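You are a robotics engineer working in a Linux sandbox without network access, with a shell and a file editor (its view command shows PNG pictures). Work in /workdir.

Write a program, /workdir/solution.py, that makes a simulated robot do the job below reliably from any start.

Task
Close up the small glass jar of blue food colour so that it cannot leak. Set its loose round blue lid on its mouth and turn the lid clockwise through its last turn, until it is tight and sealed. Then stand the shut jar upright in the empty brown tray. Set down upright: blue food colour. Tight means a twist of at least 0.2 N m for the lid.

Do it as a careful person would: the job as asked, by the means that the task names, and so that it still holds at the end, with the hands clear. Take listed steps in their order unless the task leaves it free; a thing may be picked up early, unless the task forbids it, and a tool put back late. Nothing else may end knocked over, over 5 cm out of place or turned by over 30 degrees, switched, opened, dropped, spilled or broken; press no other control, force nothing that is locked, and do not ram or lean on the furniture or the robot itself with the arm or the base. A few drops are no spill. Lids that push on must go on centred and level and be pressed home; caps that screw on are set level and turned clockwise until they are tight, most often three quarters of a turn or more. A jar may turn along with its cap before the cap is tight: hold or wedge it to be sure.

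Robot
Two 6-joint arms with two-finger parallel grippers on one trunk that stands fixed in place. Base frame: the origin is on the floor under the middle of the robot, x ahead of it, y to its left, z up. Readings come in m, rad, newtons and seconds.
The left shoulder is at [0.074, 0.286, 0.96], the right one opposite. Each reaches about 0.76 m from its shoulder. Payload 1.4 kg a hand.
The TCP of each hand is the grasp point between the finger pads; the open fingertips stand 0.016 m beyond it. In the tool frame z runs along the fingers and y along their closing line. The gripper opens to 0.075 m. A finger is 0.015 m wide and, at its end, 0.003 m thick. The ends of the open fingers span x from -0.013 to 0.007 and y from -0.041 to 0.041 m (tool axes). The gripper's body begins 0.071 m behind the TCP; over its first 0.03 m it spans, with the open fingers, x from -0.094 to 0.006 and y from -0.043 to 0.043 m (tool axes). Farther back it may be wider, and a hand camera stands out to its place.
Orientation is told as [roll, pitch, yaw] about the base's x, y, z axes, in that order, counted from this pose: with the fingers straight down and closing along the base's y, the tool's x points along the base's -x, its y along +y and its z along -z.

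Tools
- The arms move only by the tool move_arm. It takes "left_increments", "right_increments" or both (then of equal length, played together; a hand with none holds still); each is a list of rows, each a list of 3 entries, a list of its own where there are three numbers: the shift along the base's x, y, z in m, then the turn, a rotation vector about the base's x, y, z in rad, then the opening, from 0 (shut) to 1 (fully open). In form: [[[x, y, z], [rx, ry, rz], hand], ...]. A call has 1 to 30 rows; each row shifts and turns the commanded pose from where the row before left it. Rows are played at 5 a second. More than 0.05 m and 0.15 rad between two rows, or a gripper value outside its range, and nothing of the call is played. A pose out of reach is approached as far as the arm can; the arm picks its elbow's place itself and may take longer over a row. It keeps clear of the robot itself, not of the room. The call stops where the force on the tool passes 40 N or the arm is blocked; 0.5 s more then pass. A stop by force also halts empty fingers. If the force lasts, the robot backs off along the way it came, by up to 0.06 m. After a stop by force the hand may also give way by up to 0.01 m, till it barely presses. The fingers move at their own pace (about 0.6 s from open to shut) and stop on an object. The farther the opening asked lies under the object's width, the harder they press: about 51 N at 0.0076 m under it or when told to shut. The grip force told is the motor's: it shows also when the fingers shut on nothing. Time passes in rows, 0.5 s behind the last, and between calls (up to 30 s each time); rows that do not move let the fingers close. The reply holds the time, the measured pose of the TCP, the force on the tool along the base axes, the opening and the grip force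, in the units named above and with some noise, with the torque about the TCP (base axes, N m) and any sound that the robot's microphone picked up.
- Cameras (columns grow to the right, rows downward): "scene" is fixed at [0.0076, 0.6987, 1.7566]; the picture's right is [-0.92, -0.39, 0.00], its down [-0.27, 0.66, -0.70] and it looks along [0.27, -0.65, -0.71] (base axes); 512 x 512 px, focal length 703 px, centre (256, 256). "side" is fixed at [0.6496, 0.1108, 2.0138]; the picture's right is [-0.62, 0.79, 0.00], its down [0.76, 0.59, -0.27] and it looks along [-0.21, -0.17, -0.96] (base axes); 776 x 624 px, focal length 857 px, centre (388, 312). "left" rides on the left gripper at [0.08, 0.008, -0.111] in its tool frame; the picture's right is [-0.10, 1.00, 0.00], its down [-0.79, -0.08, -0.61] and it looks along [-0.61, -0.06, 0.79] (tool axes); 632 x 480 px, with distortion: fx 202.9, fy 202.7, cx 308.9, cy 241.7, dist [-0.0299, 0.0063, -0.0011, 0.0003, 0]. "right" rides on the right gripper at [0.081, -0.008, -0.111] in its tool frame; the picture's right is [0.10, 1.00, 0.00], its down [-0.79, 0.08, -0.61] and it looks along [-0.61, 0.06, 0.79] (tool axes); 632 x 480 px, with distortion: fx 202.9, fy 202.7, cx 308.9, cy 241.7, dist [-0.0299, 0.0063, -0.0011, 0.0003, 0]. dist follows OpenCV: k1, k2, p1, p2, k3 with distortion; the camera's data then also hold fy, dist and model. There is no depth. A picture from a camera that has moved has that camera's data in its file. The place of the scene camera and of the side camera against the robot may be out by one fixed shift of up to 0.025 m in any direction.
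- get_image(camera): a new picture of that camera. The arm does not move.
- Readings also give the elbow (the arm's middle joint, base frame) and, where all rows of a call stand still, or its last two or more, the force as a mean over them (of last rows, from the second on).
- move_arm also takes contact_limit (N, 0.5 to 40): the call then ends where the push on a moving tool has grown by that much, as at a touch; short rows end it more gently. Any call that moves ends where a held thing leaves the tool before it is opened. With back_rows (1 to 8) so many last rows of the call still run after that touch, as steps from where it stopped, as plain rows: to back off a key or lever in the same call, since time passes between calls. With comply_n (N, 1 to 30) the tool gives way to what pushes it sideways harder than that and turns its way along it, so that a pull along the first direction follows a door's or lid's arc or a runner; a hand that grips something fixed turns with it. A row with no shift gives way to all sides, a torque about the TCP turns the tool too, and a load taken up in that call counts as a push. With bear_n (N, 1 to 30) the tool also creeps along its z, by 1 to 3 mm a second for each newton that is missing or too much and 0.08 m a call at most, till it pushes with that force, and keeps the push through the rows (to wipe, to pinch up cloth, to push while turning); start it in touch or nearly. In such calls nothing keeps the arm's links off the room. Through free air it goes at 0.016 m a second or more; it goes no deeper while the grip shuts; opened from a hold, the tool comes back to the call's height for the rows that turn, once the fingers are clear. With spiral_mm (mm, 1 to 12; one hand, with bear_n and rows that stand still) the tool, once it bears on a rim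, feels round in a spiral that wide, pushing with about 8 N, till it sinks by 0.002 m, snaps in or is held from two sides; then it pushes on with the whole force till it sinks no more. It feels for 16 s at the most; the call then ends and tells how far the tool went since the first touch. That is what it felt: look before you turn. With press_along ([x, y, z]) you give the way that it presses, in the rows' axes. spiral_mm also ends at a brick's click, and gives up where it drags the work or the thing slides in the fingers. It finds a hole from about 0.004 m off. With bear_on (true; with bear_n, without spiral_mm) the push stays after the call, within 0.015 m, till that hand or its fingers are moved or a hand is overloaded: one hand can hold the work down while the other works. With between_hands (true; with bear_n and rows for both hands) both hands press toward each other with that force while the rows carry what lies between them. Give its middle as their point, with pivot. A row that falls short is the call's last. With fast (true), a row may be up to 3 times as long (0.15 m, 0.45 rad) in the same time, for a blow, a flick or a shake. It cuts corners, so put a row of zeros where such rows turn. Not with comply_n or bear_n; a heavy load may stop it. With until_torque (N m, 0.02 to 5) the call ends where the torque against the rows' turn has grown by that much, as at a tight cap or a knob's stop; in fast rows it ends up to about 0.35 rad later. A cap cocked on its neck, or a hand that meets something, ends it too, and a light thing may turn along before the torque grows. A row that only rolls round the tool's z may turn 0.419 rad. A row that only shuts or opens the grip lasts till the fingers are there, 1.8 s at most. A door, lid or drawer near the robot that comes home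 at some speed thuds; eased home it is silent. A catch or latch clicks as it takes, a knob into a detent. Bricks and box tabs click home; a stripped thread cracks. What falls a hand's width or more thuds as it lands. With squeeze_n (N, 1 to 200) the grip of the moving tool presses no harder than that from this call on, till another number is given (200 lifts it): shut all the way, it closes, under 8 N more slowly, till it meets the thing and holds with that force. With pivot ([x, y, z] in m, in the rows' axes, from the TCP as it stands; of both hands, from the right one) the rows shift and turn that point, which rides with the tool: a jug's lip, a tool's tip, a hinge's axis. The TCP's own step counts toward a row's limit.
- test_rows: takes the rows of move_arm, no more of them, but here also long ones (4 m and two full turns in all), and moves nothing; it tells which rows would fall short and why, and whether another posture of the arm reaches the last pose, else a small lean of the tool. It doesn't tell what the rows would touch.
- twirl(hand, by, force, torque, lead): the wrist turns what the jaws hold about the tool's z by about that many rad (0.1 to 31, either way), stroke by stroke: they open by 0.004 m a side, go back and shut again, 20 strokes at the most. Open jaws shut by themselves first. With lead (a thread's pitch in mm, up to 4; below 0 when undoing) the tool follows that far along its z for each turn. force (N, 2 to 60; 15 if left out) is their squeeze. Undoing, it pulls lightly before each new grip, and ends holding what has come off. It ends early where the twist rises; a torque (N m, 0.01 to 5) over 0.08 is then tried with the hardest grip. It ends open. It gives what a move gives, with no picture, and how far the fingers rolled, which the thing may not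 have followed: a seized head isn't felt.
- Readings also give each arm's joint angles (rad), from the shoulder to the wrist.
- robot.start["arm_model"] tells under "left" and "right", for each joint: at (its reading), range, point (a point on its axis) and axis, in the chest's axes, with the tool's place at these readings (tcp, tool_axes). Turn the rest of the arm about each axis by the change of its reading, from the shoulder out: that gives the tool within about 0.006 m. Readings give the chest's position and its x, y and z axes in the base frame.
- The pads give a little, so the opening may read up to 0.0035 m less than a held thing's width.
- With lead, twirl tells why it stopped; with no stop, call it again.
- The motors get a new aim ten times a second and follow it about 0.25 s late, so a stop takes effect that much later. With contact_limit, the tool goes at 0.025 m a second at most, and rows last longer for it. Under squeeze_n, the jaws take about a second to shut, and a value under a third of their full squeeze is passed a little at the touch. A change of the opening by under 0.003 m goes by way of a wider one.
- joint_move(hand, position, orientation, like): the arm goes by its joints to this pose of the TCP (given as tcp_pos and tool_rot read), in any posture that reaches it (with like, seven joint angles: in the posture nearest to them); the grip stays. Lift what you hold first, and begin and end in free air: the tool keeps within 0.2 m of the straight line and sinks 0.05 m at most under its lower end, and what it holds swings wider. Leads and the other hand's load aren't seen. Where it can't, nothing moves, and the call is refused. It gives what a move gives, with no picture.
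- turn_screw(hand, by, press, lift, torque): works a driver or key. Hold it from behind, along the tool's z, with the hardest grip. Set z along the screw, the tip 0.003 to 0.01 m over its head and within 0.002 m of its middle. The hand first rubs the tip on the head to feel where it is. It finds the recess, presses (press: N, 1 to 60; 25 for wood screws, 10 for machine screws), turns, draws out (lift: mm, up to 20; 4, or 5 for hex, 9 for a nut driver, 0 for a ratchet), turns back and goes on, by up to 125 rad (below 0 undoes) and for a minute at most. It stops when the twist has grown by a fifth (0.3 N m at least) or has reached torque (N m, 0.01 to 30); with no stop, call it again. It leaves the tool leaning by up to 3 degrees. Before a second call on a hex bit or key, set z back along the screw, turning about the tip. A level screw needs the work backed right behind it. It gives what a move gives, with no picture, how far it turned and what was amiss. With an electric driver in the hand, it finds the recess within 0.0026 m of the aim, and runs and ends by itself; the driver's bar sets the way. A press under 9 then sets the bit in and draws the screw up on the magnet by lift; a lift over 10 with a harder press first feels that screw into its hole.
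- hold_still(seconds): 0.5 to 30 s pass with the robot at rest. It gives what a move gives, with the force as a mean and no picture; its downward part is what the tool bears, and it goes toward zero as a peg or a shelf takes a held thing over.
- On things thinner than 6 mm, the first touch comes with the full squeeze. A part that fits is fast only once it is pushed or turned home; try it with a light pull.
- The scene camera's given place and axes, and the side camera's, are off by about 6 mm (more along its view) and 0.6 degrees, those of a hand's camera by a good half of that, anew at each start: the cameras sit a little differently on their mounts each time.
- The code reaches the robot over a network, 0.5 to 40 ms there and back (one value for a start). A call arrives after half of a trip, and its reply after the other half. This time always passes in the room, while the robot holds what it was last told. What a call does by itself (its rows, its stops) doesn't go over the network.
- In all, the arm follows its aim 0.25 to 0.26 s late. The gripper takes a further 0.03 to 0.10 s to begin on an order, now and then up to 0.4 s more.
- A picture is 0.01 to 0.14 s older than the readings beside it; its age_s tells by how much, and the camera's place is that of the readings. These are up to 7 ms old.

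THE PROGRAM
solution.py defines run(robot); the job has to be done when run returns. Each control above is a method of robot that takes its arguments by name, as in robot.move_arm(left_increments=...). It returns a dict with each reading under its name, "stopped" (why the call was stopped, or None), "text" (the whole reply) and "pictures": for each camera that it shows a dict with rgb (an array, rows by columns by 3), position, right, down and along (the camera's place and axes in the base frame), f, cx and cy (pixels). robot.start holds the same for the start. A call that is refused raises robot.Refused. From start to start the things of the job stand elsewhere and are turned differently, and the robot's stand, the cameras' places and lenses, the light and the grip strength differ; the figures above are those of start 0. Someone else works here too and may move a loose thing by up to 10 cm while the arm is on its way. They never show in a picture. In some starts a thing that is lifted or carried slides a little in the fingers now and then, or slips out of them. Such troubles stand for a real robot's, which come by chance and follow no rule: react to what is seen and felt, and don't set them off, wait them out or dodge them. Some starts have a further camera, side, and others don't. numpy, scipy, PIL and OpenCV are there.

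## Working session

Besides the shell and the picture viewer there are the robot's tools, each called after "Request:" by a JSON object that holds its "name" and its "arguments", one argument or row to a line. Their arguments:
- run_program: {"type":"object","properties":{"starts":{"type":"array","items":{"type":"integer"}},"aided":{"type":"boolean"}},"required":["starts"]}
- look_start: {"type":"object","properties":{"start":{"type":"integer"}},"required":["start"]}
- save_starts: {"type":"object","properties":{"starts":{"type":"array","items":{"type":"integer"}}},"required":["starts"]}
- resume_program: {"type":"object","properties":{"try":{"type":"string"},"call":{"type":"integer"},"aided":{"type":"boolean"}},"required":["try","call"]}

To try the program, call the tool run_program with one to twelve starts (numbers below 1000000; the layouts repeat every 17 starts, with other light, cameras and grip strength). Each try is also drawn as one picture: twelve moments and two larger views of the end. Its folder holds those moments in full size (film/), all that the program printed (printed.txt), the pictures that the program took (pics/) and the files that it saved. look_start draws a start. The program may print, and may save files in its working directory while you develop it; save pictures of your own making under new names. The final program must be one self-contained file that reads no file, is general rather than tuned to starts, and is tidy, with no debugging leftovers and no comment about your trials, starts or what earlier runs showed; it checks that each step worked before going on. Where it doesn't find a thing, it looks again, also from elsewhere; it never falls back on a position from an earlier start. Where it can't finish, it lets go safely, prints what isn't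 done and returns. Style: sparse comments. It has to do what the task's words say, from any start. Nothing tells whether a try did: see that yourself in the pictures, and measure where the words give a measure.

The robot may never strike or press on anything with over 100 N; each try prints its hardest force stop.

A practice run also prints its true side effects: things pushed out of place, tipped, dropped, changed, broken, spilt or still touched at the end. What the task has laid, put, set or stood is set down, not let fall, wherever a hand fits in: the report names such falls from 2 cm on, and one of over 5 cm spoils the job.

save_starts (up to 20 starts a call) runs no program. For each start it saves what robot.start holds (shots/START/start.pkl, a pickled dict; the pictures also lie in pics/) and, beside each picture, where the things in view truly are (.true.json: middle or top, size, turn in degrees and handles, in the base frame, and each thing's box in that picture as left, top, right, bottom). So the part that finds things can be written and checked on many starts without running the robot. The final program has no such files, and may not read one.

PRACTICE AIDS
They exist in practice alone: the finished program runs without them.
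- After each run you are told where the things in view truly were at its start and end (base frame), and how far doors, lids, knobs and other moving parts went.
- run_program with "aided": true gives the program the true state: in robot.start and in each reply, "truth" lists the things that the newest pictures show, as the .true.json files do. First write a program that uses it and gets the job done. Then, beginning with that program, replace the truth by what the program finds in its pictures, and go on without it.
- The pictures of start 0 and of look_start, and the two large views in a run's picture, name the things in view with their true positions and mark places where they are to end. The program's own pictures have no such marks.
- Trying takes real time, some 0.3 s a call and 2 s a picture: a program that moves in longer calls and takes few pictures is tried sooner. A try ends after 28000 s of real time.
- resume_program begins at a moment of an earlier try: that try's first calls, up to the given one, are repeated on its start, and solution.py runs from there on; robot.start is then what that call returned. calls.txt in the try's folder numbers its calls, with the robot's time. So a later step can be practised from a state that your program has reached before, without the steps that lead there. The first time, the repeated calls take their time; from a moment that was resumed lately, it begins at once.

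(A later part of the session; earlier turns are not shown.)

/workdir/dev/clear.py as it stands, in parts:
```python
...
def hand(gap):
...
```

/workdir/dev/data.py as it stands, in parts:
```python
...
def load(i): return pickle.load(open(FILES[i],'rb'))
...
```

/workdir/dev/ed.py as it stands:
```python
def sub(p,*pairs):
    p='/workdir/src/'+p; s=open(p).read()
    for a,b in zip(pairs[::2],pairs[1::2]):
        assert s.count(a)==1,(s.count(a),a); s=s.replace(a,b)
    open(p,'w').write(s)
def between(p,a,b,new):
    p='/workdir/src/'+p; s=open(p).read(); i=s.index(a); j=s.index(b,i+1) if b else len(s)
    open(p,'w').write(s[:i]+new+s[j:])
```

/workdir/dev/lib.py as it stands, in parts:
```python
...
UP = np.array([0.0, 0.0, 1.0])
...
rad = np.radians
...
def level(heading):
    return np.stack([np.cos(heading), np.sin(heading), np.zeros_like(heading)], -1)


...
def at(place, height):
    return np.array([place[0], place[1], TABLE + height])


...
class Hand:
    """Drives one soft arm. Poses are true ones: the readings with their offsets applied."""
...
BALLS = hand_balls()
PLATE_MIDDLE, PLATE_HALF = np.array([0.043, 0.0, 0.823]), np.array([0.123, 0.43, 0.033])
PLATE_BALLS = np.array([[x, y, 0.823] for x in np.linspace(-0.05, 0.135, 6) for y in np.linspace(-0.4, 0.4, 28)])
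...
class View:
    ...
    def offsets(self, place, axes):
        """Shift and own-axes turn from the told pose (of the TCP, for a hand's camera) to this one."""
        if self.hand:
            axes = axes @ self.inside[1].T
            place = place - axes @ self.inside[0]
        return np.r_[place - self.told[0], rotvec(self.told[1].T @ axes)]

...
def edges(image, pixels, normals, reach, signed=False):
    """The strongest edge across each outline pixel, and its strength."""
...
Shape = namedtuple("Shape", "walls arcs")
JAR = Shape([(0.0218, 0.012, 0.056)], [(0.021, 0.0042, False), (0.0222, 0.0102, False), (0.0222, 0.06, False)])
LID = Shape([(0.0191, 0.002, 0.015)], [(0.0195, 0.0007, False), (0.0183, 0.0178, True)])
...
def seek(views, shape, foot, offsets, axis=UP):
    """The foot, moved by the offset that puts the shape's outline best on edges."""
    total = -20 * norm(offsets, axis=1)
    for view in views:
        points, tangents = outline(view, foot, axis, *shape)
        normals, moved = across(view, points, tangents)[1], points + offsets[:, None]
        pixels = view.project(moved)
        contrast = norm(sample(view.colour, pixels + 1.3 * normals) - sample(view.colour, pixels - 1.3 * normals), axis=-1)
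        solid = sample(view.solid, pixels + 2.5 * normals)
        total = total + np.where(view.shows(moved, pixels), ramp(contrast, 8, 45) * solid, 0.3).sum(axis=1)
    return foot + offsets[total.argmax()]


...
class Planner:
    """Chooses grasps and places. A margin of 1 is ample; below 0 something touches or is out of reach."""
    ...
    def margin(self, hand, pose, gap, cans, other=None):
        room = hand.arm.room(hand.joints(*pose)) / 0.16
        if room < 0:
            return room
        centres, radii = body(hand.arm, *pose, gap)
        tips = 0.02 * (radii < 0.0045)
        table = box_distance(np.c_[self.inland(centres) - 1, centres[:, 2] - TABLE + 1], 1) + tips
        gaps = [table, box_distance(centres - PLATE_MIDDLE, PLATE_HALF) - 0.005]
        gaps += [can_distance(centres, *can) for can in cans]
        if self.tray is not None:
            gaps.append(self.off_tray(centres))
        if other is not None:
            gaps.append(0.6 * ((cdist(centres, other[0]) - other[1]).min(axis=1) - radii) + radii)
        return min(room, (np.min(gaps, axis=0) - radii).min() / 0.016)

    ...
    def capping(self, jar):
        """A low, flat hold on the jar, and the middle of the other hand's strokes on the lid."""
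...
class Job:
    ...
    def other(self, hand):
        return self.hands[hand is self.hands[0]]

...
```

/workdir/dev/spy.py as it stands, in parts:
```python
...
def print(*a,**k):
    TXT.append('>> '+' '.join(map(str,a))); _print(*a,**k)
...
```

```bash
cd /workdir; cat > dev/e.py <<'E'
from ed import *
sub('e_find.py',"(0.0222, 0.06, False)","(0.0222, 0.0582, False)","(0.0218, 0.012, 0.056)","(0.0218, 0.012, 0.055)",
"    return foot + offsets[total.argmax()]","    return foot + offsets[total.argmax()], total.max()",
'''"""The foot, moved by the offset that puts the shape's outline best on edges."""''','''"""The foot, moved by the offset that puts the shape's outline best on edges, and its score."""''')
sub('f_plan.py',"gaps.append(0.6 * ((cdist(centres, other[0]) - other[1]).min(axis=1) - radii) + radii)",
"gaps.append((cdist(centres, other[0]) - other[1] - ARM_ROOM[:, None] - ARM_ROOM).min(axis=1))")
sub('c_shape.py',"PLATE_MIDDLE, PLATE_HALF =","ARM_ROOM = np.r_[np.where(BALLS[:, 4], 0.005, 0.013), np.full(11, 0.013)]\nPLATE_MIDDLE, PLATE_HALF =")
E
python3 dev/e.py; sh dev/mk.sh; cat > dev/t8.py <<'E'
from data import *
from lib import *
d=load(0)
class R: start=d['start']
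rd=dict(d['start']); H=[Hand(R,k,rd) for k in('right','left')]
def G(g): return None if g is None else '%s%+.0f/%.0f'%(g.hand.name[0],np.degrees(g.heading),np.degrees(g.tilt))
n=level(rad(45.)); t=np.cross(n,UP)
for u in(0.178,0.228,0.278):
    P=Planner(H,(n,u),None)
    for depth in(0.045,0.06,0.08,0.1):
        out=[]
        for a in np.arange(0.275,0.56,0.04):
            p=at(n*(u+depth)+t*a,0); c=P.capping(p); out.append('%.2f %s %s'%(c.margin,G(c.hold),G(c.turn)) if c.hold else '-')
        print(u,depth,' | '.join(out))
E
OMP_NUM_THREADS=1 python3 dev/t8.py
```

```text
0.178 0.045 0.36 r+90/84 l-49/36 | 0.35 r+84/84 l-59/36 | 0.35 r+79/84 l-58/36 | - | 0.21 r+68/84 l-68/52 | 0.02 l+0/84 r+16/28 | - | -
0.178 0.06 0.35 r+90/84 l-47/36 | 0.36 r+85/84 l-57/36 | 0.34 r+79/84 l-57/28 | 0.36 r+74/84 l-67/36 | 0.20 r+69/84 l-67/52 | - | - | -
0.178 0.08 - | - | - | - | 0.19 r+70/84 l-65/52 | - | - | -
0.178 0.1 - | - | - | - | - | - | - | -
0.228 0.045 0.35 r+90/84 l-53/36 | 0.35 r+85/84 l-53/36 | 0.35 r+80/84 l-63/36 | 0.36 r+75/84 l-63/36 | 0.17 r+71/84 l-63/52 | - | - | -
0.228 0.06 0.00 r+90/79 l-61/28 | 0.35 r+85/84 l-51/28 | 0.35 r+81/84 l-61/36 | 0.35 r+76/84 l-62/36 | 0.14 r+71/84 l-62/52 | - | - | -
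0.228 0.08 - | - | - | - | 0.11 r+72/84 l-40/36 | - | - | -
0.228 0.1 - | - | - | - | - | - | - | -
0.278 0.045 0.34 r+91/84 l-46/36 | 0.35 r+86/84 l-57/36 | 0.36 r+81/84 l-58/36 | 0.33 r+77/84 l-28/28 | 0.11 r+73/84 l-39/36 | - | - | -
0.278 0.06 - | 0.36 r+86/84 l-55/36 | 0.35 r+82/84 l-56/36 | 0.33 r+66/84 l-37/28 | 0.11 r+73/84 l-37/36 | - | - | -
0.278 0.08 - | - | 0.33 r+70/84 l-44/28 | 0.32 r+66/84 l-35/28 | - | - | - | -
0.278 0.1 - | - | - | - | - | - | - | -
```

```bash
cd /workdir; ls; ls src dev runs | head -100; wc -l src/*.py; cat src/a_head.py src/b_arm.py
```

```text
dev
mont.py
pics
runs
shots
solution.py
src
src_015
start0
summ.py
v
dev:
a.py
base.py
base2.py
base3.py
cal1.py
cal2.py
cal3.py
chk.py
cl.py
clear.py
data.py
e.py
ed.py
edge.py
fing.py
kin.py
lib.py
mk.sh
n.sh
ortho.py
ov.py
p.sh
r1.py
r2.py
r3.py
r4.py
reach.py
sheet.py
spy.py
survey_run.py
t1.py
t2.py
t3.py
t4.py
t5.py
t6.py
t7.py
t8.py
vis.py

runs:
002_start0
003_start0
004_start9
005_start9
006_start9
007_start9
008_start9
009_start9
010_start17
011_start1001
011_start1002
011_start1003
011_start1004
011_start1005
011_start1006
011_start1007
011_start1008
011_start1009
011_start1010
011_start1011
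011_start1012
012_start900013
012_start900014
012_start900015
012_start900016
012_start900017
013_start1013
013_start1014
013_start1015
013_start1016
013_start1017
014_start9
015_start9
016_start0
016_start9
017_start0
017_start1
017_start2
017_start3
017_start4
017_start5
017_start6
017_start7
018_start0

src:
a_head.py
b_arm.py
c_shape.py
d_see.py
e_find.py
f_plan.py
g_job.py
   72 src/a_head.py
  221 src/b_arm.py
   41 src/c_shape.py
  296 src/d_see.py
  188 src/e_find.py
  247 src/f_plan.py
  471 src/g_job.py
 1536 total
"""Cap the jar of blue food colour and stand it in the empty brown tray.

The right hand holds the jar low and flat near the table's edge, where its camera can hang
clear. The left hand seats the lid, turns it tight in strokes and carries the jar to the tray.
All cameras are registered on the pattern of the tablecloth.
"""
import copy
import itertools
from collections import namedtuple

import cv2
import numpy as np
from scipy.optimize import least_squares
from scipy.spatial.distance import cdist
from scipy.spatial.transform import Rotation

TABLE = 0.76
JAR_R, JAR_H, NECK_R, LIQUID_H = 0.0215, 0.100, 0.0162, 0.052
LID_R, LID_H, SEATED = 0.0195, 0.018, 0.0875
TRAY_HALF, TRAY_RIM, TRAY_FLOOR = np.array([0.1055, 0.146]), 0.017, 0.003
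OPEN = 0.075
PAD = np.array([0.0, 0.0, 0.006])
UP = np.array([0.0, 0.0, 1.0])
DOWN = np.diag([-1.0, 1.0, -1.0])
rad = np.radians
norm = np.linalg.norm


class Trouble(Exception):
    """A step did not work."""


def rot(vector):
    return Rotation.from_rotvec(vector).as_matrix()


def rotvec(matrix):
    return Rotation.from_matrix(matrix).as_rotvec()


def about(axis, angle):
    angle = np.asarray(angle, float)
    i, j = (axis + 1) % 3, (axis + 2) % 3
    m = np.zeros(angle.shape + (3, 3))
    m[..., axis, axis] = 1
    m[..., i, i] = m[..., j, j] = np.cos(angle)
    m[..., j, i] = np.sin(angle)
    m[..., i, j] = -np.sin(angle)
    return m


def aimed(heading, tilt):
    """Tool axes with a level closing line and the fingers tilted from straight down."""
    return about(2, heading) @ about(1, -np.asarray(tilt)) @ DOWN


def level(heading):
    return np.stack([np.cos(heading), np.sin(heading), np.zeros_like(heading)], -1)


def heading_of(axes):
    return np.arctan2(-axes[0, 1], axes[1, 1])


def at(place, height):
    return np.array([place[0], place[1], TABLE + height])


def wrap(angle):
    return (angle + np.pi) % (2 * np.pi) - np.pi


class Kinematics:
    """Closed-form model of one arm: base turn, three pitches, wrist yaw and roll."""

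    def __init__(self, start, name):
        model, used = start["arm_model"][name], [0, 1, 3, 4, 5, 6]
        chest, origin = np.array(start["chest axes"]), np.array(start["chest position"])
        points = np.array(model["point"])[used] @ chest + origin
        axes = np.array(model["axis"])[used] @ chest
        tcp = np.array(model["tcp"]) @ chest + origin
        tool = Rotation.from_matrix((np.array(model["tool_axes"]) @ chest).T).as_matrix()
        wrist = points[5] + axes[5] * ((points[4] - points[5]) @ axes[5])
        self.base = points[0] * [1, 1, 0]
        self.tcp = (tcp - wrist) @ tool
        turn = np.arctan2(*(wrist - self.base)[1::-1])
        flat = (np.vstack([points[1:4], wrist]) - self.base) @ about(2, turn)
        pitch = self.wrist_angles(turn, tool)[0]
        self.shoulder = flat[0] * [1, 0, 1]
        self.upper, self.fore = norm(np.diff(flat[:3], axis=0), axis=1)
        self.link = ((flat[3] - flat[2]) * [1, 0, 1]) @ about(1, pitch)
        q = self.solve(tcp, tool)
        sign = np.sign(np.sum(self.forward(q)[3] * axes, axis=1))
        span = np.array(model["range"])[used] - np.array(model["at"])[used, None]
        self.low, self.high = np.sort(q[:, None] + sign[:, None] * span, axis=1).T

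    @staticmethod
    def wrist_angles(turn, axes):
        m = DOWN @ about(2, -turn) @ axes
        return (np.arctan2(m[..., 0, 2], m[..., 2, 2]), np.arcsin(np.clip(-m[..., 1, 2], -1, 1)),
                np.arctan2(m[..., 1, 0], m[..., 1, 1]))

    def solve(self, place, axes):
        wrist = place - axes @ self.tcp - self.base
        turn = np.arctan2(wrist[..., 1], wrist[..., 0])
        pitch, yaw, roll = self.wrist_angles(turn, axes)
        back = about(1, pitch) @ self.link + self.shoulder
        out = np.hypot(wrist[..., 0], wrist[..., 1]) - back[..., 0]
        up = wrist[..., 2] - back[..., 2]
        a, b = self.upper, self.fore
        elbow = np.arccos(np.clip((out ** 2 + up ** 2 - a * a - b * b) / (2 * a * b), -1, 1))
        lift = np.arctan2(-up, out) - np.arctan2(b * np.sin(elbow), a + b * np.cos(elbow))
        return np.stack([turn, lift, elbow, pitch - lift - elbow, yaw, roll], -1)

    def forward(self, q):
        """TCP, tool axes, and a point and an axis for each joint."""
        turn = about(2, q[0])
        upper, fore, hand = turn @ about(1, np.cumsum(q[1:4]))
        shoulder = self.base + turn @ self.shoulder
        elbow = shoulder + self.upper * upper[:, 0]
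        end = elbow + self.fore * fore[:, 0]
        wrist = end + hand @ self.link
        axes = hand @ DOWN @ about(0, q[4]) @ about(2, q[5])
        side = turn[:, 1]
        return (wrist + axes @ self.tcp, axes, np.array([self.base, shoulder, elbow, end, wrist, wrist]),
                np.array([UP, side, side, side, -hand[:, 0], axes[:, 2]]))

    def jacobian(self, q, point):
        points, axes = self.forward(q)[2:]
        return np.vstack([np.cross(axes, point - points).T, axes.T])

    def room(self, q):
        """How far the joints are from their ends (rad); a straight elbow counts as an end."""
        room = np.minimum(q - self.low, self.high - q)
        room[..., 2] = 0.4 * np.minimum(q[..., 2] - 0.1, self.high[2] - q[..., 2])
        return room.min(-1)

    def bearing(self, place):
        return np.arctan2(place[1] - self.base[1], place[0] - self.base[0])


class Hand:
    """Drives one soft arm. Poses are true ones: the readings with their offsets applied."""

    STIFFNESS = np.array([80.0, 80.0, 80.0, 10.0, 10.0, 10.0])
    PLAY = rad([0.24, 0.68, 0.38, 0.45, 0.28, 0.28])

    def __init__(self, robot, name, reading):
        self.robot, self.name, self.reading = robot, name, reading
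        self.arm = Kinematics(robot.start, name)
        self.shift, self.twist = np.zeros(3), np.eye(3)
        self.mount, self.held = np.zeros(3), None
        self.command = self.read()
        self.opening = min(self.gap, OPEN)
        self.sag, self.side, self.weight = np.zeros(6), np.zeros(6), 0.0

    def read(self):
        angles = Rotation.from_euler("xyz", self.reading[self.name + "_tool_rot"])
        return np.array(self.reading[self.name + "_tcp_pos"]), angles.as_matrix() @ DOWN

    def refresh(self, seconds=0.5):
        self.reading.update(self.robot.hold_still(seconds=seconds))

    @property
    def pose(self):
        place, axes = self.read()
        return place + self.shift, axes @ self.twist

    @property
    def gap(self):
        return self.reading[self.name + "_finger_gap"]

    @property
    def q(self):
        return self.arm.solve(*self.read())

    def carried(self):
        """Where the held thing's foot is."""
        place, axes = self.pose
        return place + axes @ self.held.foot

    def joints(self, place, axes):
        return self.arm.solve(place - self.shift, axes @ self.twist.T)

    def send(self, targets, push=None):
        """Play joint positions, led so that the arm bears its load and pushes with a force at the TCP."""
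        force, rows = self.weight * UP + (0 if push is None else push), []
        for q in targets:
            q = q + self.sag + force @ self.arm.jacobian(q, self.arm.forward(q)[0])[:3] / self.STIFFNESS
            place, axes = self.arm.forward(np.clip(q, self.arm.low + 0.01, self.arm.high - 0.01))[:2]
            shift, turn = place - self.command[0], rotvec(axes @ self.command[1].T)
            n = int(max(norm(shift) / 0.048, norm(turn) / 0.145)) + 1
            rows += [[(shift / n).tolist(), (turn / n).tolist(), self.opening / OPEN]] * n
            self.command = place, axes
        for first in range(0, len(rows), 30):
            self.reading.update(self.robot.move_arm(**{self.name + "_increments": rows[first:first + 30]}))
            if self.reading["stopped"]:
                self.command, self.side = self.read(), np.zeros(6)
                raise Trouble(f"the {self.name} arm was stopped: {self.reading['stopped']}")

    def follow(self, path, push=None):
        """Go along joint positions, leading each joint by its friction."""
        start = last = self.q
        targets = []
        for q in path:
            if self.arm.room(q) < -0.03:
                raise Trouble(f"a pose is out of the {self.name} arm's reach")
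            self.side = np.clip(0.7 * self.side + (q - last) / rad(0.25), -1, 1)
            targets.append(q + self.side * self.PLAY)
            last = q
        self.send(targets, push)
        if push is None:
            steady = (np.abs(self.side) > 0.95) & (np.abs(last - start) > rad(1.5))
            self.sag += 0.5 * steady * np.clip(last - self.q, -0.02, 0.02)

    def lower(self, reach):
        """Go straight down until something bears the hand; says whether it did."""
        place, axes = self.pose
        heights = [place[2]]
        for drop in np.arange(0.003, reach + 0.012, 0.003):
            self.follow([self.joints(place - drop * UP, axes)], np.zeros(3))
            heights.append(self.pose[0][2])
            if len(heights) > 4 and heights[-4] - heights[-1] < 0.002:
                return True
        return False

    def line(self, place, axes=None, speed=0.12, push=None):
        place0, axes0 = self.pose
        turn = np.zeros(3) if axes is None else rotvec(axes @ axes0.T)
        n = int(max(norm(place - place0) / (0.2 * speed), norm(turn) / 0.1)) + 1
        steps = np.linspace(0, 1, n + 2)[1:]
        steps = 0.5 * steps + 0.25 * (1 - np.cos(np.pi * steps))
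        self.follow([self.joints(place0 + t * (place - place0), rot(t * turn) @ axes0) for t in steps], push)

    def route(self, poses):
        """Joint positions that lead through the poses."""
        path = [self.q]
        for pose in poses:
            end = self.joints(*pose)
            far = norm(self.arm.forward(end)[0] - self.arm.forward(path[-1])[0])
            path += list(np.linspace(path[-1], end, int(max(np.abs(end - path[-1]).max() / 0.1, far / 0.028)) + 3)[1:])
        return path[1:]

    def pose_at(self, q):
        place, axes = self.arm.forward(q)[:2]
        return place + self.shift, axes @ self.twist

    def settle(self, place, axes, within=0.0015, tries=6):
        goal = self.joints(place, axes)
        lever = norm(self.arm.jacobian(goal, place)[:3], axis=0) + 0.05
        lead = np.zeros(6)
        for _ in range(tries):
            if norm(self.pose[0] - place) < within and norm(rotvec(self.pose[1] @ axes.T)) < 0.015:
                break
            error = goal - self.q
            wanted = np.sign(error) * (np.abs(error) * lever > 0.4 * within)
            lead = np.where(wanted * lead > 0, lead + 0.3 * wanted, 0.75 * wanted)
            self.side = np.clip(lead, -1, 1)
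            self.send([np.where(wanted, goal, self.q) + lead * self.PLAY])
        return norm(self.pose[0] - place)

    def aim(self, place, within=0.0004):
        """Trim the wrist until the shoulder alone would lower the TCP onto the place; returns that turn."""
        lead = np.zeros(2)
        for _ in range(14):
            q = self.q
            rates = self.arm.jacobian(q, self.read()[0])[:3, [1, 3, 4]]
            turns = np.linalg.solve(rates, place - self.pose[0])
            miss = turns[1:] * norm(rates[:2, 1:], axis=0)
            if norm(miss) < within:
                break
            wanted = np.sign(miss) * (np.abs(miss) > 0.6 * within)
            lead = np.where(wanted * lead > 0, lead + 0.2 * wanted, 0.6 * wanted)
            q[3:5] += np.abs(wanted) * turns[1:] + lead * self.PLAY[3:5]
            self.send([q])
        self.side = np.zeros(6)
        return turns[0]

    def relax(self):
        self.side = np.zeros(6)
        self.send([self.q])

    def grip(self, opening, squeeze=200):
        self.opening = opening
        still = [[0, 0, 0], [0, 0, 0], opening / OPEN]
        for _ in range(4):
            before = self.gap
            self.reading.update(self.robot.move_arm(**{self.name + "_increments": [still]}, squeeze_n=squeeze))
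            if abs(self.gap - opening) < 0.002 or abs(self.gap - before) < 0.0005:
                break
        return self.gap
```

```bash
cd /workdir; cat src/c_shape.py src/d_see.py
```

```text
def hand_balls():
    """Balls (x, y, z, radius, finger side) that fill a shut hand, in tool axes."""
    balls = []
    for z in np.arange(0.013, -0.072, -0.0075):
        front = np.interp(z, [-0.066, -0.035, 0.0135], [-0.094, -0.042, -0.008])
        half = np.interp(z, [-0.058, -0.035, -0.0135, 0.013], [0.0135, 0.008, 0.004, 0.002])
        count = int((0.007 - front) / max(1.3 * half, 0.006)) + 1
        for x in np.linspace(front + 0.8 * half, 0.007 - 0.7 * half, count):
            balls += [[x, side * half, z, half, side] for side in (1, -1)]
    for x, y in itertools.product(np.linspace(-0.082, -0.004, 6), np.linspace(-0.037, 0.037, 6)):
        balls.append([x, y, -0.084, 0.012, 0])
    balls += [[-0.044, 0, z, 0.031, 0] for z in np.arange(-0.115, -0.2, -0.016)]
    balls += [[x, 0, -0.128, 0.008, 0] for x in np.arange(0, 0.075, 0.012)]
    return np.array(balls + [[-0.082, 0, -0.11, 0.017, 0], [0.085, 0, -0.117, 0.02, 0]])


BALLS = hand_balls()
ARM_ROOM = np.r_[np.where(BALLS[:, 4], 0.005, 0.013), np.full(11, 0.013)]
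PLATE_MIDDLE, PLATE_HALF = np.array([0.043, 0.0, 0.823]), np.array([0.123, 0.43, 0.033])
PLATE_BALLS = np.array([[x, y, 0.823] for x in np.linspace(-0.05, 0.135, 6) for y in np.linspace(-0.4, 0.4, 28)])


def body(arm, place, axes, gap):
    """Centres and radii of balls that fill a hand and its forearm."""
    local = BALLS[:, :3] + np.outer(BALLS[:, 4], [0, gap / 2, 0])
    joints = arm.forward(arm.solve(place, axes))[2]
    forearm = np.linspace(joints[2], joints[3], 9)
    centres = np.vstack([place + local @ axes.T, forearm, joints[3:5]])
    return centres, np.r_[BALLS[:, 3], np.full(9, 0.037), 0.046, 0.04]


def box_distance(points, half):
    out = np.abs(points) - half
    return norm(np.maximum(out, 0), axis=-1) + np.minimum(out.max(-1), 0)


def can_distance(points, place, radius, height):
    flat = np.stack([norm(points[..., :2] - place[:2], axis=-1), points[..., 2] - TABLE - height / 2], -1)
    return box_distance(flat, [radius, height / 2])


CELL, CELLS = 0.002, 480
GRID = np.stack(np.meshgrid(0.05 + CELL * np.arange(CELLS), -0.5 + CELL * np.arange(CELLS), [TABLE],
                            indexing="ij"), -1)[:, :, 0]


def cell(points):
    return (np.asarray(points)[..., :2] - GRID[0, 0, :2]) / CELL


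def sample(image, pixels, how=cv2.INTER_LINEAR):
    flat = pixels.reshape(-1, pixels.shape[-2], 2).astype(np.float32)
    return cv2.remap(image, flat, None, how).reshape(pixels.shape[:-1] + image.shape[2:])


def blur(image, sigma):
    return cv2.GaussianBlur(np.asarray(image, np.float32), (0, 0), sigma)


def ramp(value, low, high):
    return np.clip((value - low) / (high - low), 0, 1).astype(np.float32)


def disc(radius):
    return cv2.getStructuringElement(cv2.MORPH_ELLIPSE, (2 * radius + 1,) * 2)


class View:
    """A picture, its camera and what its colours suggest."""

    def __init__(self, picture, hand=None):
        self.rgb = np.ascontiguousarray(picture["rgb"])
        self.place = np.array(picture["position"], float)
        self.axes = Rotation.from_matrix(np.array([picture[k] for k in ("right", "down", "along")]).T).as_matrix()
        self.focal = np.array([picture["f"], picture.get("fy", picture["f"])])
        self.centre = np.array([picture["cx"], picture["cy"]]) - 0.5
        self.dist = np.array(picture.get("dist", np.zeros(5)), float)
        self.hand, self.told = hand, (self.place, self.axes)
        if hand:
            self.told = hand.read()
            self.inside = (self.place - self.told[0]) @ self.told[1] + hand.mount, self.told[1].T @ self.axes
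            place, axes = hand.pose
            self.place, self.axes = place + axes @ self.inside[0], axes @ self.inside[1]
        self.open_depth = np.full(self.rgb.shape[:2], 9 * (self.place[2] > TABLE + 0.015), np.float32)
        self.colour = blur(self.rgb, 0.6)
        red, green, blue = np.log(self.colour + 8).transpose(2, 0, 1)
        self.pattern = np.dstack([red - green, 0.5 * green])
        self.blue = ramp(blue - np.maximum(red + 0.2, green), 0.1, 0.3) * ramp(green - red, 0.0, 0.2)
        self.cloth = ramp(green - blue, 0.12, 0.3) * ramp(np.maximum(red, green), 3.8, 4.2)
        self.solid = ramp(green - blue, 0.55, 0.3)
        self.patches = np.dstack([self.cloth, 2 * self.cloth * ramp(red - green, -0.25, -0.05)])
        self.brown = ramp(red - green, 0.15, 0.35) * ramp(green - blue, 0.1, -0.02) * ramp(red, 5.2, 4.9)

    def remount(self, mount):
        self.inside = self.inside[0] + mount, self.inside[1]
        self.place = self.place + self.told[1] @ mount

    def project(self, points, place=None, axes=None):
        seen = (points - (self.place if place is None else place)) @ (self.axes if axes is None else axes)
        x, y = np.moveaxis(np.clip(seen[..., :2] / np.maximum(seen[..., 2:], 1e-5), -2.5, 2.5), -1, 0)
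        k1, k2, p1, p2, k3 = self.dist
        r = x * x + y * y
        scale = 1 + r * (k1 + r * (k2 + r * k3))
        return np.stack([x * scale + 2 * p1 * x * y + p2 * (r + 2 * x * x),
                         y * scale + 2 * p2 * x * y + p1 * (r + 2 * y * y)], -1) * self.focal + self.centre

    def rays(self, pixels):
        if not len(pixels):
            return np.zeros((0, 3))
        flat = cv2.undistortPoints(((pixels - self.centre) / self.focal)[:, None], np.eye(3), self.dist)[:, 0]
        return np.c_[flat, np.ones(len(flat))]

    def offsets(self, place, axes):
        """Shift and own-axes turn from the told pose (of the TCP, for a hand's camera) to this one."""
        if self.hand:
            axes = axes @ self.inside[1].T
            place = place - axes @ self.inside[0]
        return np.r_[place - self.told[0], rotvec(self.told[1].T @ axes)]

    def depth(self, points):
        return (points - self.place) @ self.axes[:, 2]

    def hide(self, centres, radii):
        """Mark what these balls cover."""
        depths, pixels = self.depth(centres), self.project(centres)
        cover = np.full_like(self.open_depth, 9)
        for k in np.argsort(-depths):
            if depths[k] > radii[k] + 0.015:
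                size = self.focal[0] * radii[k] / depths[k] + 2 + 2 * (depths[k] > 0.3)
                cv2.circle(cover, tuple(int(v) for v in pixels[k].round()), int(size), float(depths[k]), -1)
        self.open_depth = np.minimum(self.open_depth, cover)

    def shows(self, points, pixels):
        return sample(self.open_depth, pixels, cv2.INTER_NEAREST) > np.maximum(self.depth(points), 0.03)

    def ortho(self, image, height=0.0):
        """An image laid on a level plane, and how finely each cell is seen."""
        points = GRID + height * UP
        pixels = self.project(points)
        a, b = np.gradient(pixels, axis=(0, 1))
        detail = np.abs(a[..., 0] * b[..., 1] - a[..., 1] * b[..., 0]) * self.shows(points, pixels)
        detail *= self.place[2] > TABLE + height + 0.01
        return sample(image, pixels), np.where(detail > 0.12, np.minimum(detail, 2), 0).astype(np.float32)

    def coverage(self):
        cloth, detail = self.ortho(self.cloth)
        return np.sum(cloth * np.minimum(detail, 0.6))

    def texture(self):
        pattern, detail = self.ortho(self.pattern)
        seen = (detail > 0)[..., None]
        pattern = pattern * seen
        return (blur(pattern, 0.7) / (blur(seen, 0.7)[..., None] + 1e-4)
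                - blur(pattern, 6) / (blur(seen, 6)[..., None] + 1e-4)) * seen, detail


def peak(scores):
    """Place of the highest score, finer than a cell; None on the border."""
    i, j = np.unravel_index(scores.argmax(), scores.shape)
    if not (0 < i < scores.shape[0] - 1 and 0 < j < scores.shape[1] - 1):
        return None
    return np.array([i, j]) + [(a - c) / (2 * (a - 2 * b + c) - 1e-9)
                               for a, b, c in (scores[i - 1:i + 2, j], scores[i, j - 1:j + 2])]


class Cloth:
    """A map of the tablecloth, on which every camera finds its true pose."""

    def __init__(self, views):
        self.views = [max(views, key=lambda view: view.coverage() * (0.25 if view.hand else 1))]
        self.fuse()
        for view in views + views:
            if view not in self.views and self.search(view):
                self.views.append(view)
                self.fuse()
                if self.views[0].hand:
                    self.adjust()
        for _ in range(2):
            self.adjust()

    def fuse(self):
        total, weights, cover, seen = 0, 1e-6, 0, 1e-6
        for view in self.views:
            texture, detail = view.texture()
            patches = view.ortho(view.patches)[0]
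            cloth = cv2.morphologyEx(patches[..., 0] * (detail > 0), cv2.MORPH_CLOSE, disc(5))
            weight = blur(cv2.erode(cloth, disc(4)), 2) * detail
            total, weights = total + texture * weight[..., None], weights + weight
            cover, seen = cover + np.dstack([cloth, patches[..., 1]]) * detail[..., None], seen + detail
        self.texture = (total / weights[..., None]).astype(np.float32)
        self.patches, self.known = blur(cover / seen[..., None], 3), cv2.erode(seen, disc(6)) > 0.1
        self.bare = cover[..., 0] / seen
        inner = cv2.erode(((self.bare > 0.4) & (weights > 0.05)).astype(np.uint8), disc(10)) > 0
        if not inner.any():
            raise Trouble("the tablecloth is not in view")
        corners = inner * sum(cv2.cornerMinEigenVal(self.texture[..., k].copy(), 15) for k in (0, 1))
        self.marks = np.argwhere((corners == cv2.dilate(corners, disc(5))) & (corners > np.median(corners[inner])))

    def match(self, view, reach, half=12):
        """Points of the map and the pixels where the view shows them."""
        texture, detail = view.texture()
        found, points, wide = [], [], half + reach
        for number, (i, j) in enumerate(self.marks):
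            patch = np.s_[i - half:i + half + 1, j - half:j + half + 1]
            if min(i, j) < wide or max(i, j) >= CELLS - wide or np.mean(detail[patch] > 0) < 0.93:
                continue
            scores = cv2.matchTemplate(texture[i - wide:i + wide + 1, j - wide:j + wide + 1],
                                       self.texture[patch], cv2.TM_CCOEFF_NORMED)
            best = peak(scores) if scores.max() > 0.65 else None
            if best is not None:
                found.append(number)
                points.append(GRID[i, j] + CELL * np.r_[best - reach, 0])
        return np.array(found, int), view.project(np.reshape(points, (-1, 3)))

    def search(self, view):
        """Register a view whose direction may be several degrees out."""
        place, axes = view.place, view.axes
        near = self.known & (cv2.dilate(view.ortho(view.cloth)[1], disc(15)) > 0.2)
        points, wanted = GRID[::6, ::6][near[::6, ::6]], self.patches[::6, ::6][near[::6, ::6]]
        if len(points) < 50:
            return False
        image = np.dstack([view.patches, view.open_depth > 8])
        pivot = view.told[0]

        def agreement(turn):
            found = sample(image, view.project(points, pivot + rot(turn) @ (place - pivot), rot(turn) @ axes)[None])[0]
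            a, b = found[found[:, 2] > 0.9, :2], wanted[found[:, 2] > 0.9]
            if len(a) < 30:
                return 0
            a, b = a - a.mean(axis=0), b - b.mean(axis=0)
            return np.sum(a * b) / (norm(a) * norm(b) + 10) - 2 * turn @ turn

        turn = np.zeros(3)
        for step, count in ((2.5, 3), (0.8, 2)) if view.hand else ((0.8, 3),):
            turn = max(turn + rad(step) * np.array(list(itertools.product(range(-count, count + 1), repeat=3))),
                       key=agreement)
        view.place, view.axes = pivot + rot(turn) @ (place - pivot), rot(turn) @ axes
        if self.register(view, (14, 6, 4), tolerance=3):
            return True
        view.place, view.axes = place, axes
        return False

    def register(self, view, reaches, slack=(0.03, 0.1), tolerance=1.5):
        """Move the view's camera to where the cloth says that it is."""
        place, axes = view.place, view.axes
        x = np.zeros(6)

        def errors(x):
            pixels = view.project(points, place + x[:3], rot(x[3:]) @ axes)
            return (pixels - seen).ravel()

        for reach in reaches:
            found, seen = self.match(view, reach)
            points = GRID[tuple(self.marks[found].T)]
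            if len(found) < 6:
                break
            for scale in (8, 3, 1) if reach > 10 else (2, 0.7):
                x = least_squares(lambda x: np.r_[np.arcsinh(errors(x) / scale) * scale, x / np.repeat(slack, 3)], x,
                                  loss="cauchy", f_scale=scale, x_scale=0.01, xtol=1e-4).x
            view.place, view.axes = place + x[:3], rot(x[3:]) @ axes
        else:
            good = norm(errors(x).reshape(-1, 2), axis=1) < tolerance
            view.quality = (len(good), good.sum(), np.median(np.abs(errors(x))))
            if good.sum() >= max(6, 0.5 * len(good)) and norm(points[good].std(axis=0)) > 0.04:
                return True
        view.place, view.axes = place, axes
        return False

    def adjust(self):
        """Fit all cameras and the map together, held by what the robot reads."""
        matches = [self.match(view, 4) for view in self.views]
        rays = [view.rays(pixels) for view, (_, pixels) in zip(self.views, matches)]
        hands = sorted({view.hand.name for view in self.views if view.hand})

        def errors(x):
            poses, out = [], []
            sums = np.zeros((len(self.marks), 4)) + [0, 0, 0, 1e-9]
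            for view, step, ray, (found, _) in zip(self.views, x.reshape(-1, 6), rays, matches):
                place, axes = view.place + step[:3], rot(step[3:]) @ view.axes
                along = ray @ axes.T
                hits = place + along * ((TABLE - place[2]) / along[:, 2:])
                weight = view.focal[0] ** 2 * (place[2] - TABLE) / norm(hits - place, axis=1) ** 3
                sums[found] += np.c_[hits, np.ones(len(hits))] * weight[:, None]
                poses.append((place, axes))
            for view, pose, (found, pixels) in zip(self.views, poses, matches):
                miss = (view.project(sums[found, :3] / sums[found, 3:], *pose) - pixels).ravel()
                out.append(np.tanh(miss / 0.8))
            offsets = np.array([view.offsets(*pose) for view, pose in zip(self.views, poses)])
            owners = np.array([view.hand.name if view.hand else "" for view in self.views])
            out.append(offsets[owners == ""] / np.repeat([0.015, 0.008], 3))
            for name in hands:
                mean = offsets[owners == name].mean(axis=0)
                out += [mean / np.repeat([0.004, 0.05], 3), (offsets[owners == name] - mean) / np.repeat([0.002, 0.007], 3)]
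            return np.concatenate([part.ravel() for part in out])

        x = least_squares(errors, np.zeros(6 * len(self.views)), x_scale=0.01, max_nfev=8).x
        for view, step in zip(self.views, x.reshape(-1, 6)):
            view.place, view.axes = view.place + step[:3], rot(step[3:]) @ view.axes
        self.fuse()


def edges(image, pixels, normals, reach, signed=False):
    """The strongest edge across each outline pixel, and its strength."""
    steps = np.arange(-reach - 0.5, reach + 0.6, 0.25)
    profile = sample(image, pixels[:, None] + steps[:, None] * normals[:, None])
    slope = profile[:, 4:] - profile[:, :-4]
    slope = slope if signed else norm(slope, axis=-1)
    best = (slope * (1 - 0.3 * (steps[2:-2] / reach) ** 2)).argmax(axis=1)
    return pixels + normals * steps[2:-2][best, None], slope.max(axis=1)


def across(view, points, tangents):
    """Pixels of points on an outline, and the outline's normals there."""
    pixels = view.project(points)
    along = view.project(points + 1e-4 * tangents) - pixels
    return pixels, along[:, ::-1] * [1, -1] / (norm(along, axis=1, keepdims=True) + 1e-12)


def find_mount(hand, views):
    """How far the hand's camera sits from its told place, from the outline of the open fingers."""
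    corners = np.array([[-40.3, 0, -35], [-7.3, 0, 13.5], [5, 0.1, 15.1], [7, 2, 13.5], [7, 7, -13.5], [7, 16.1, -35]])
    corners = corners / 1000 + [0, hand.gap / 2, 0]
    points = np.vstack([np.linspace(a, b, 2 * n + 1)[1::2] for a, b, n in zip(corners, corners[1:], (14, 3, 2, 8, 10))])
    tangents = np.repeat(np.diff(corners, axis=0), (14, 3, 2, 8, 10), axis=0)
    points, tangents = np.vstack([points, points * [1, -1, 1]]), np.vstack([tangents, tangents * [-1, 1, -1]])
    image = blur(np.mean([view.rgb for view in views], axis=0).max(axis=2), 0.6)
    camera = copy.copy(views[0])
    camera.place, camera.axes = camera.inside
    mount = np.zeros(3)
    for reach in (12, 6, 3, 2):
        pixels, normals = across(camera, points - mount, tangents)
        found = edges(image, pixels, normals, reach, signed=True)[0]
        mount = least_squares(lambda x: np.sum((camera.project(points - x) - found) * normals, axis=1), mount,
                              loss="cauchy", x_scale=0.001).x
    return mount if norm(mount) < 0.018 else np.zeros(3)
```

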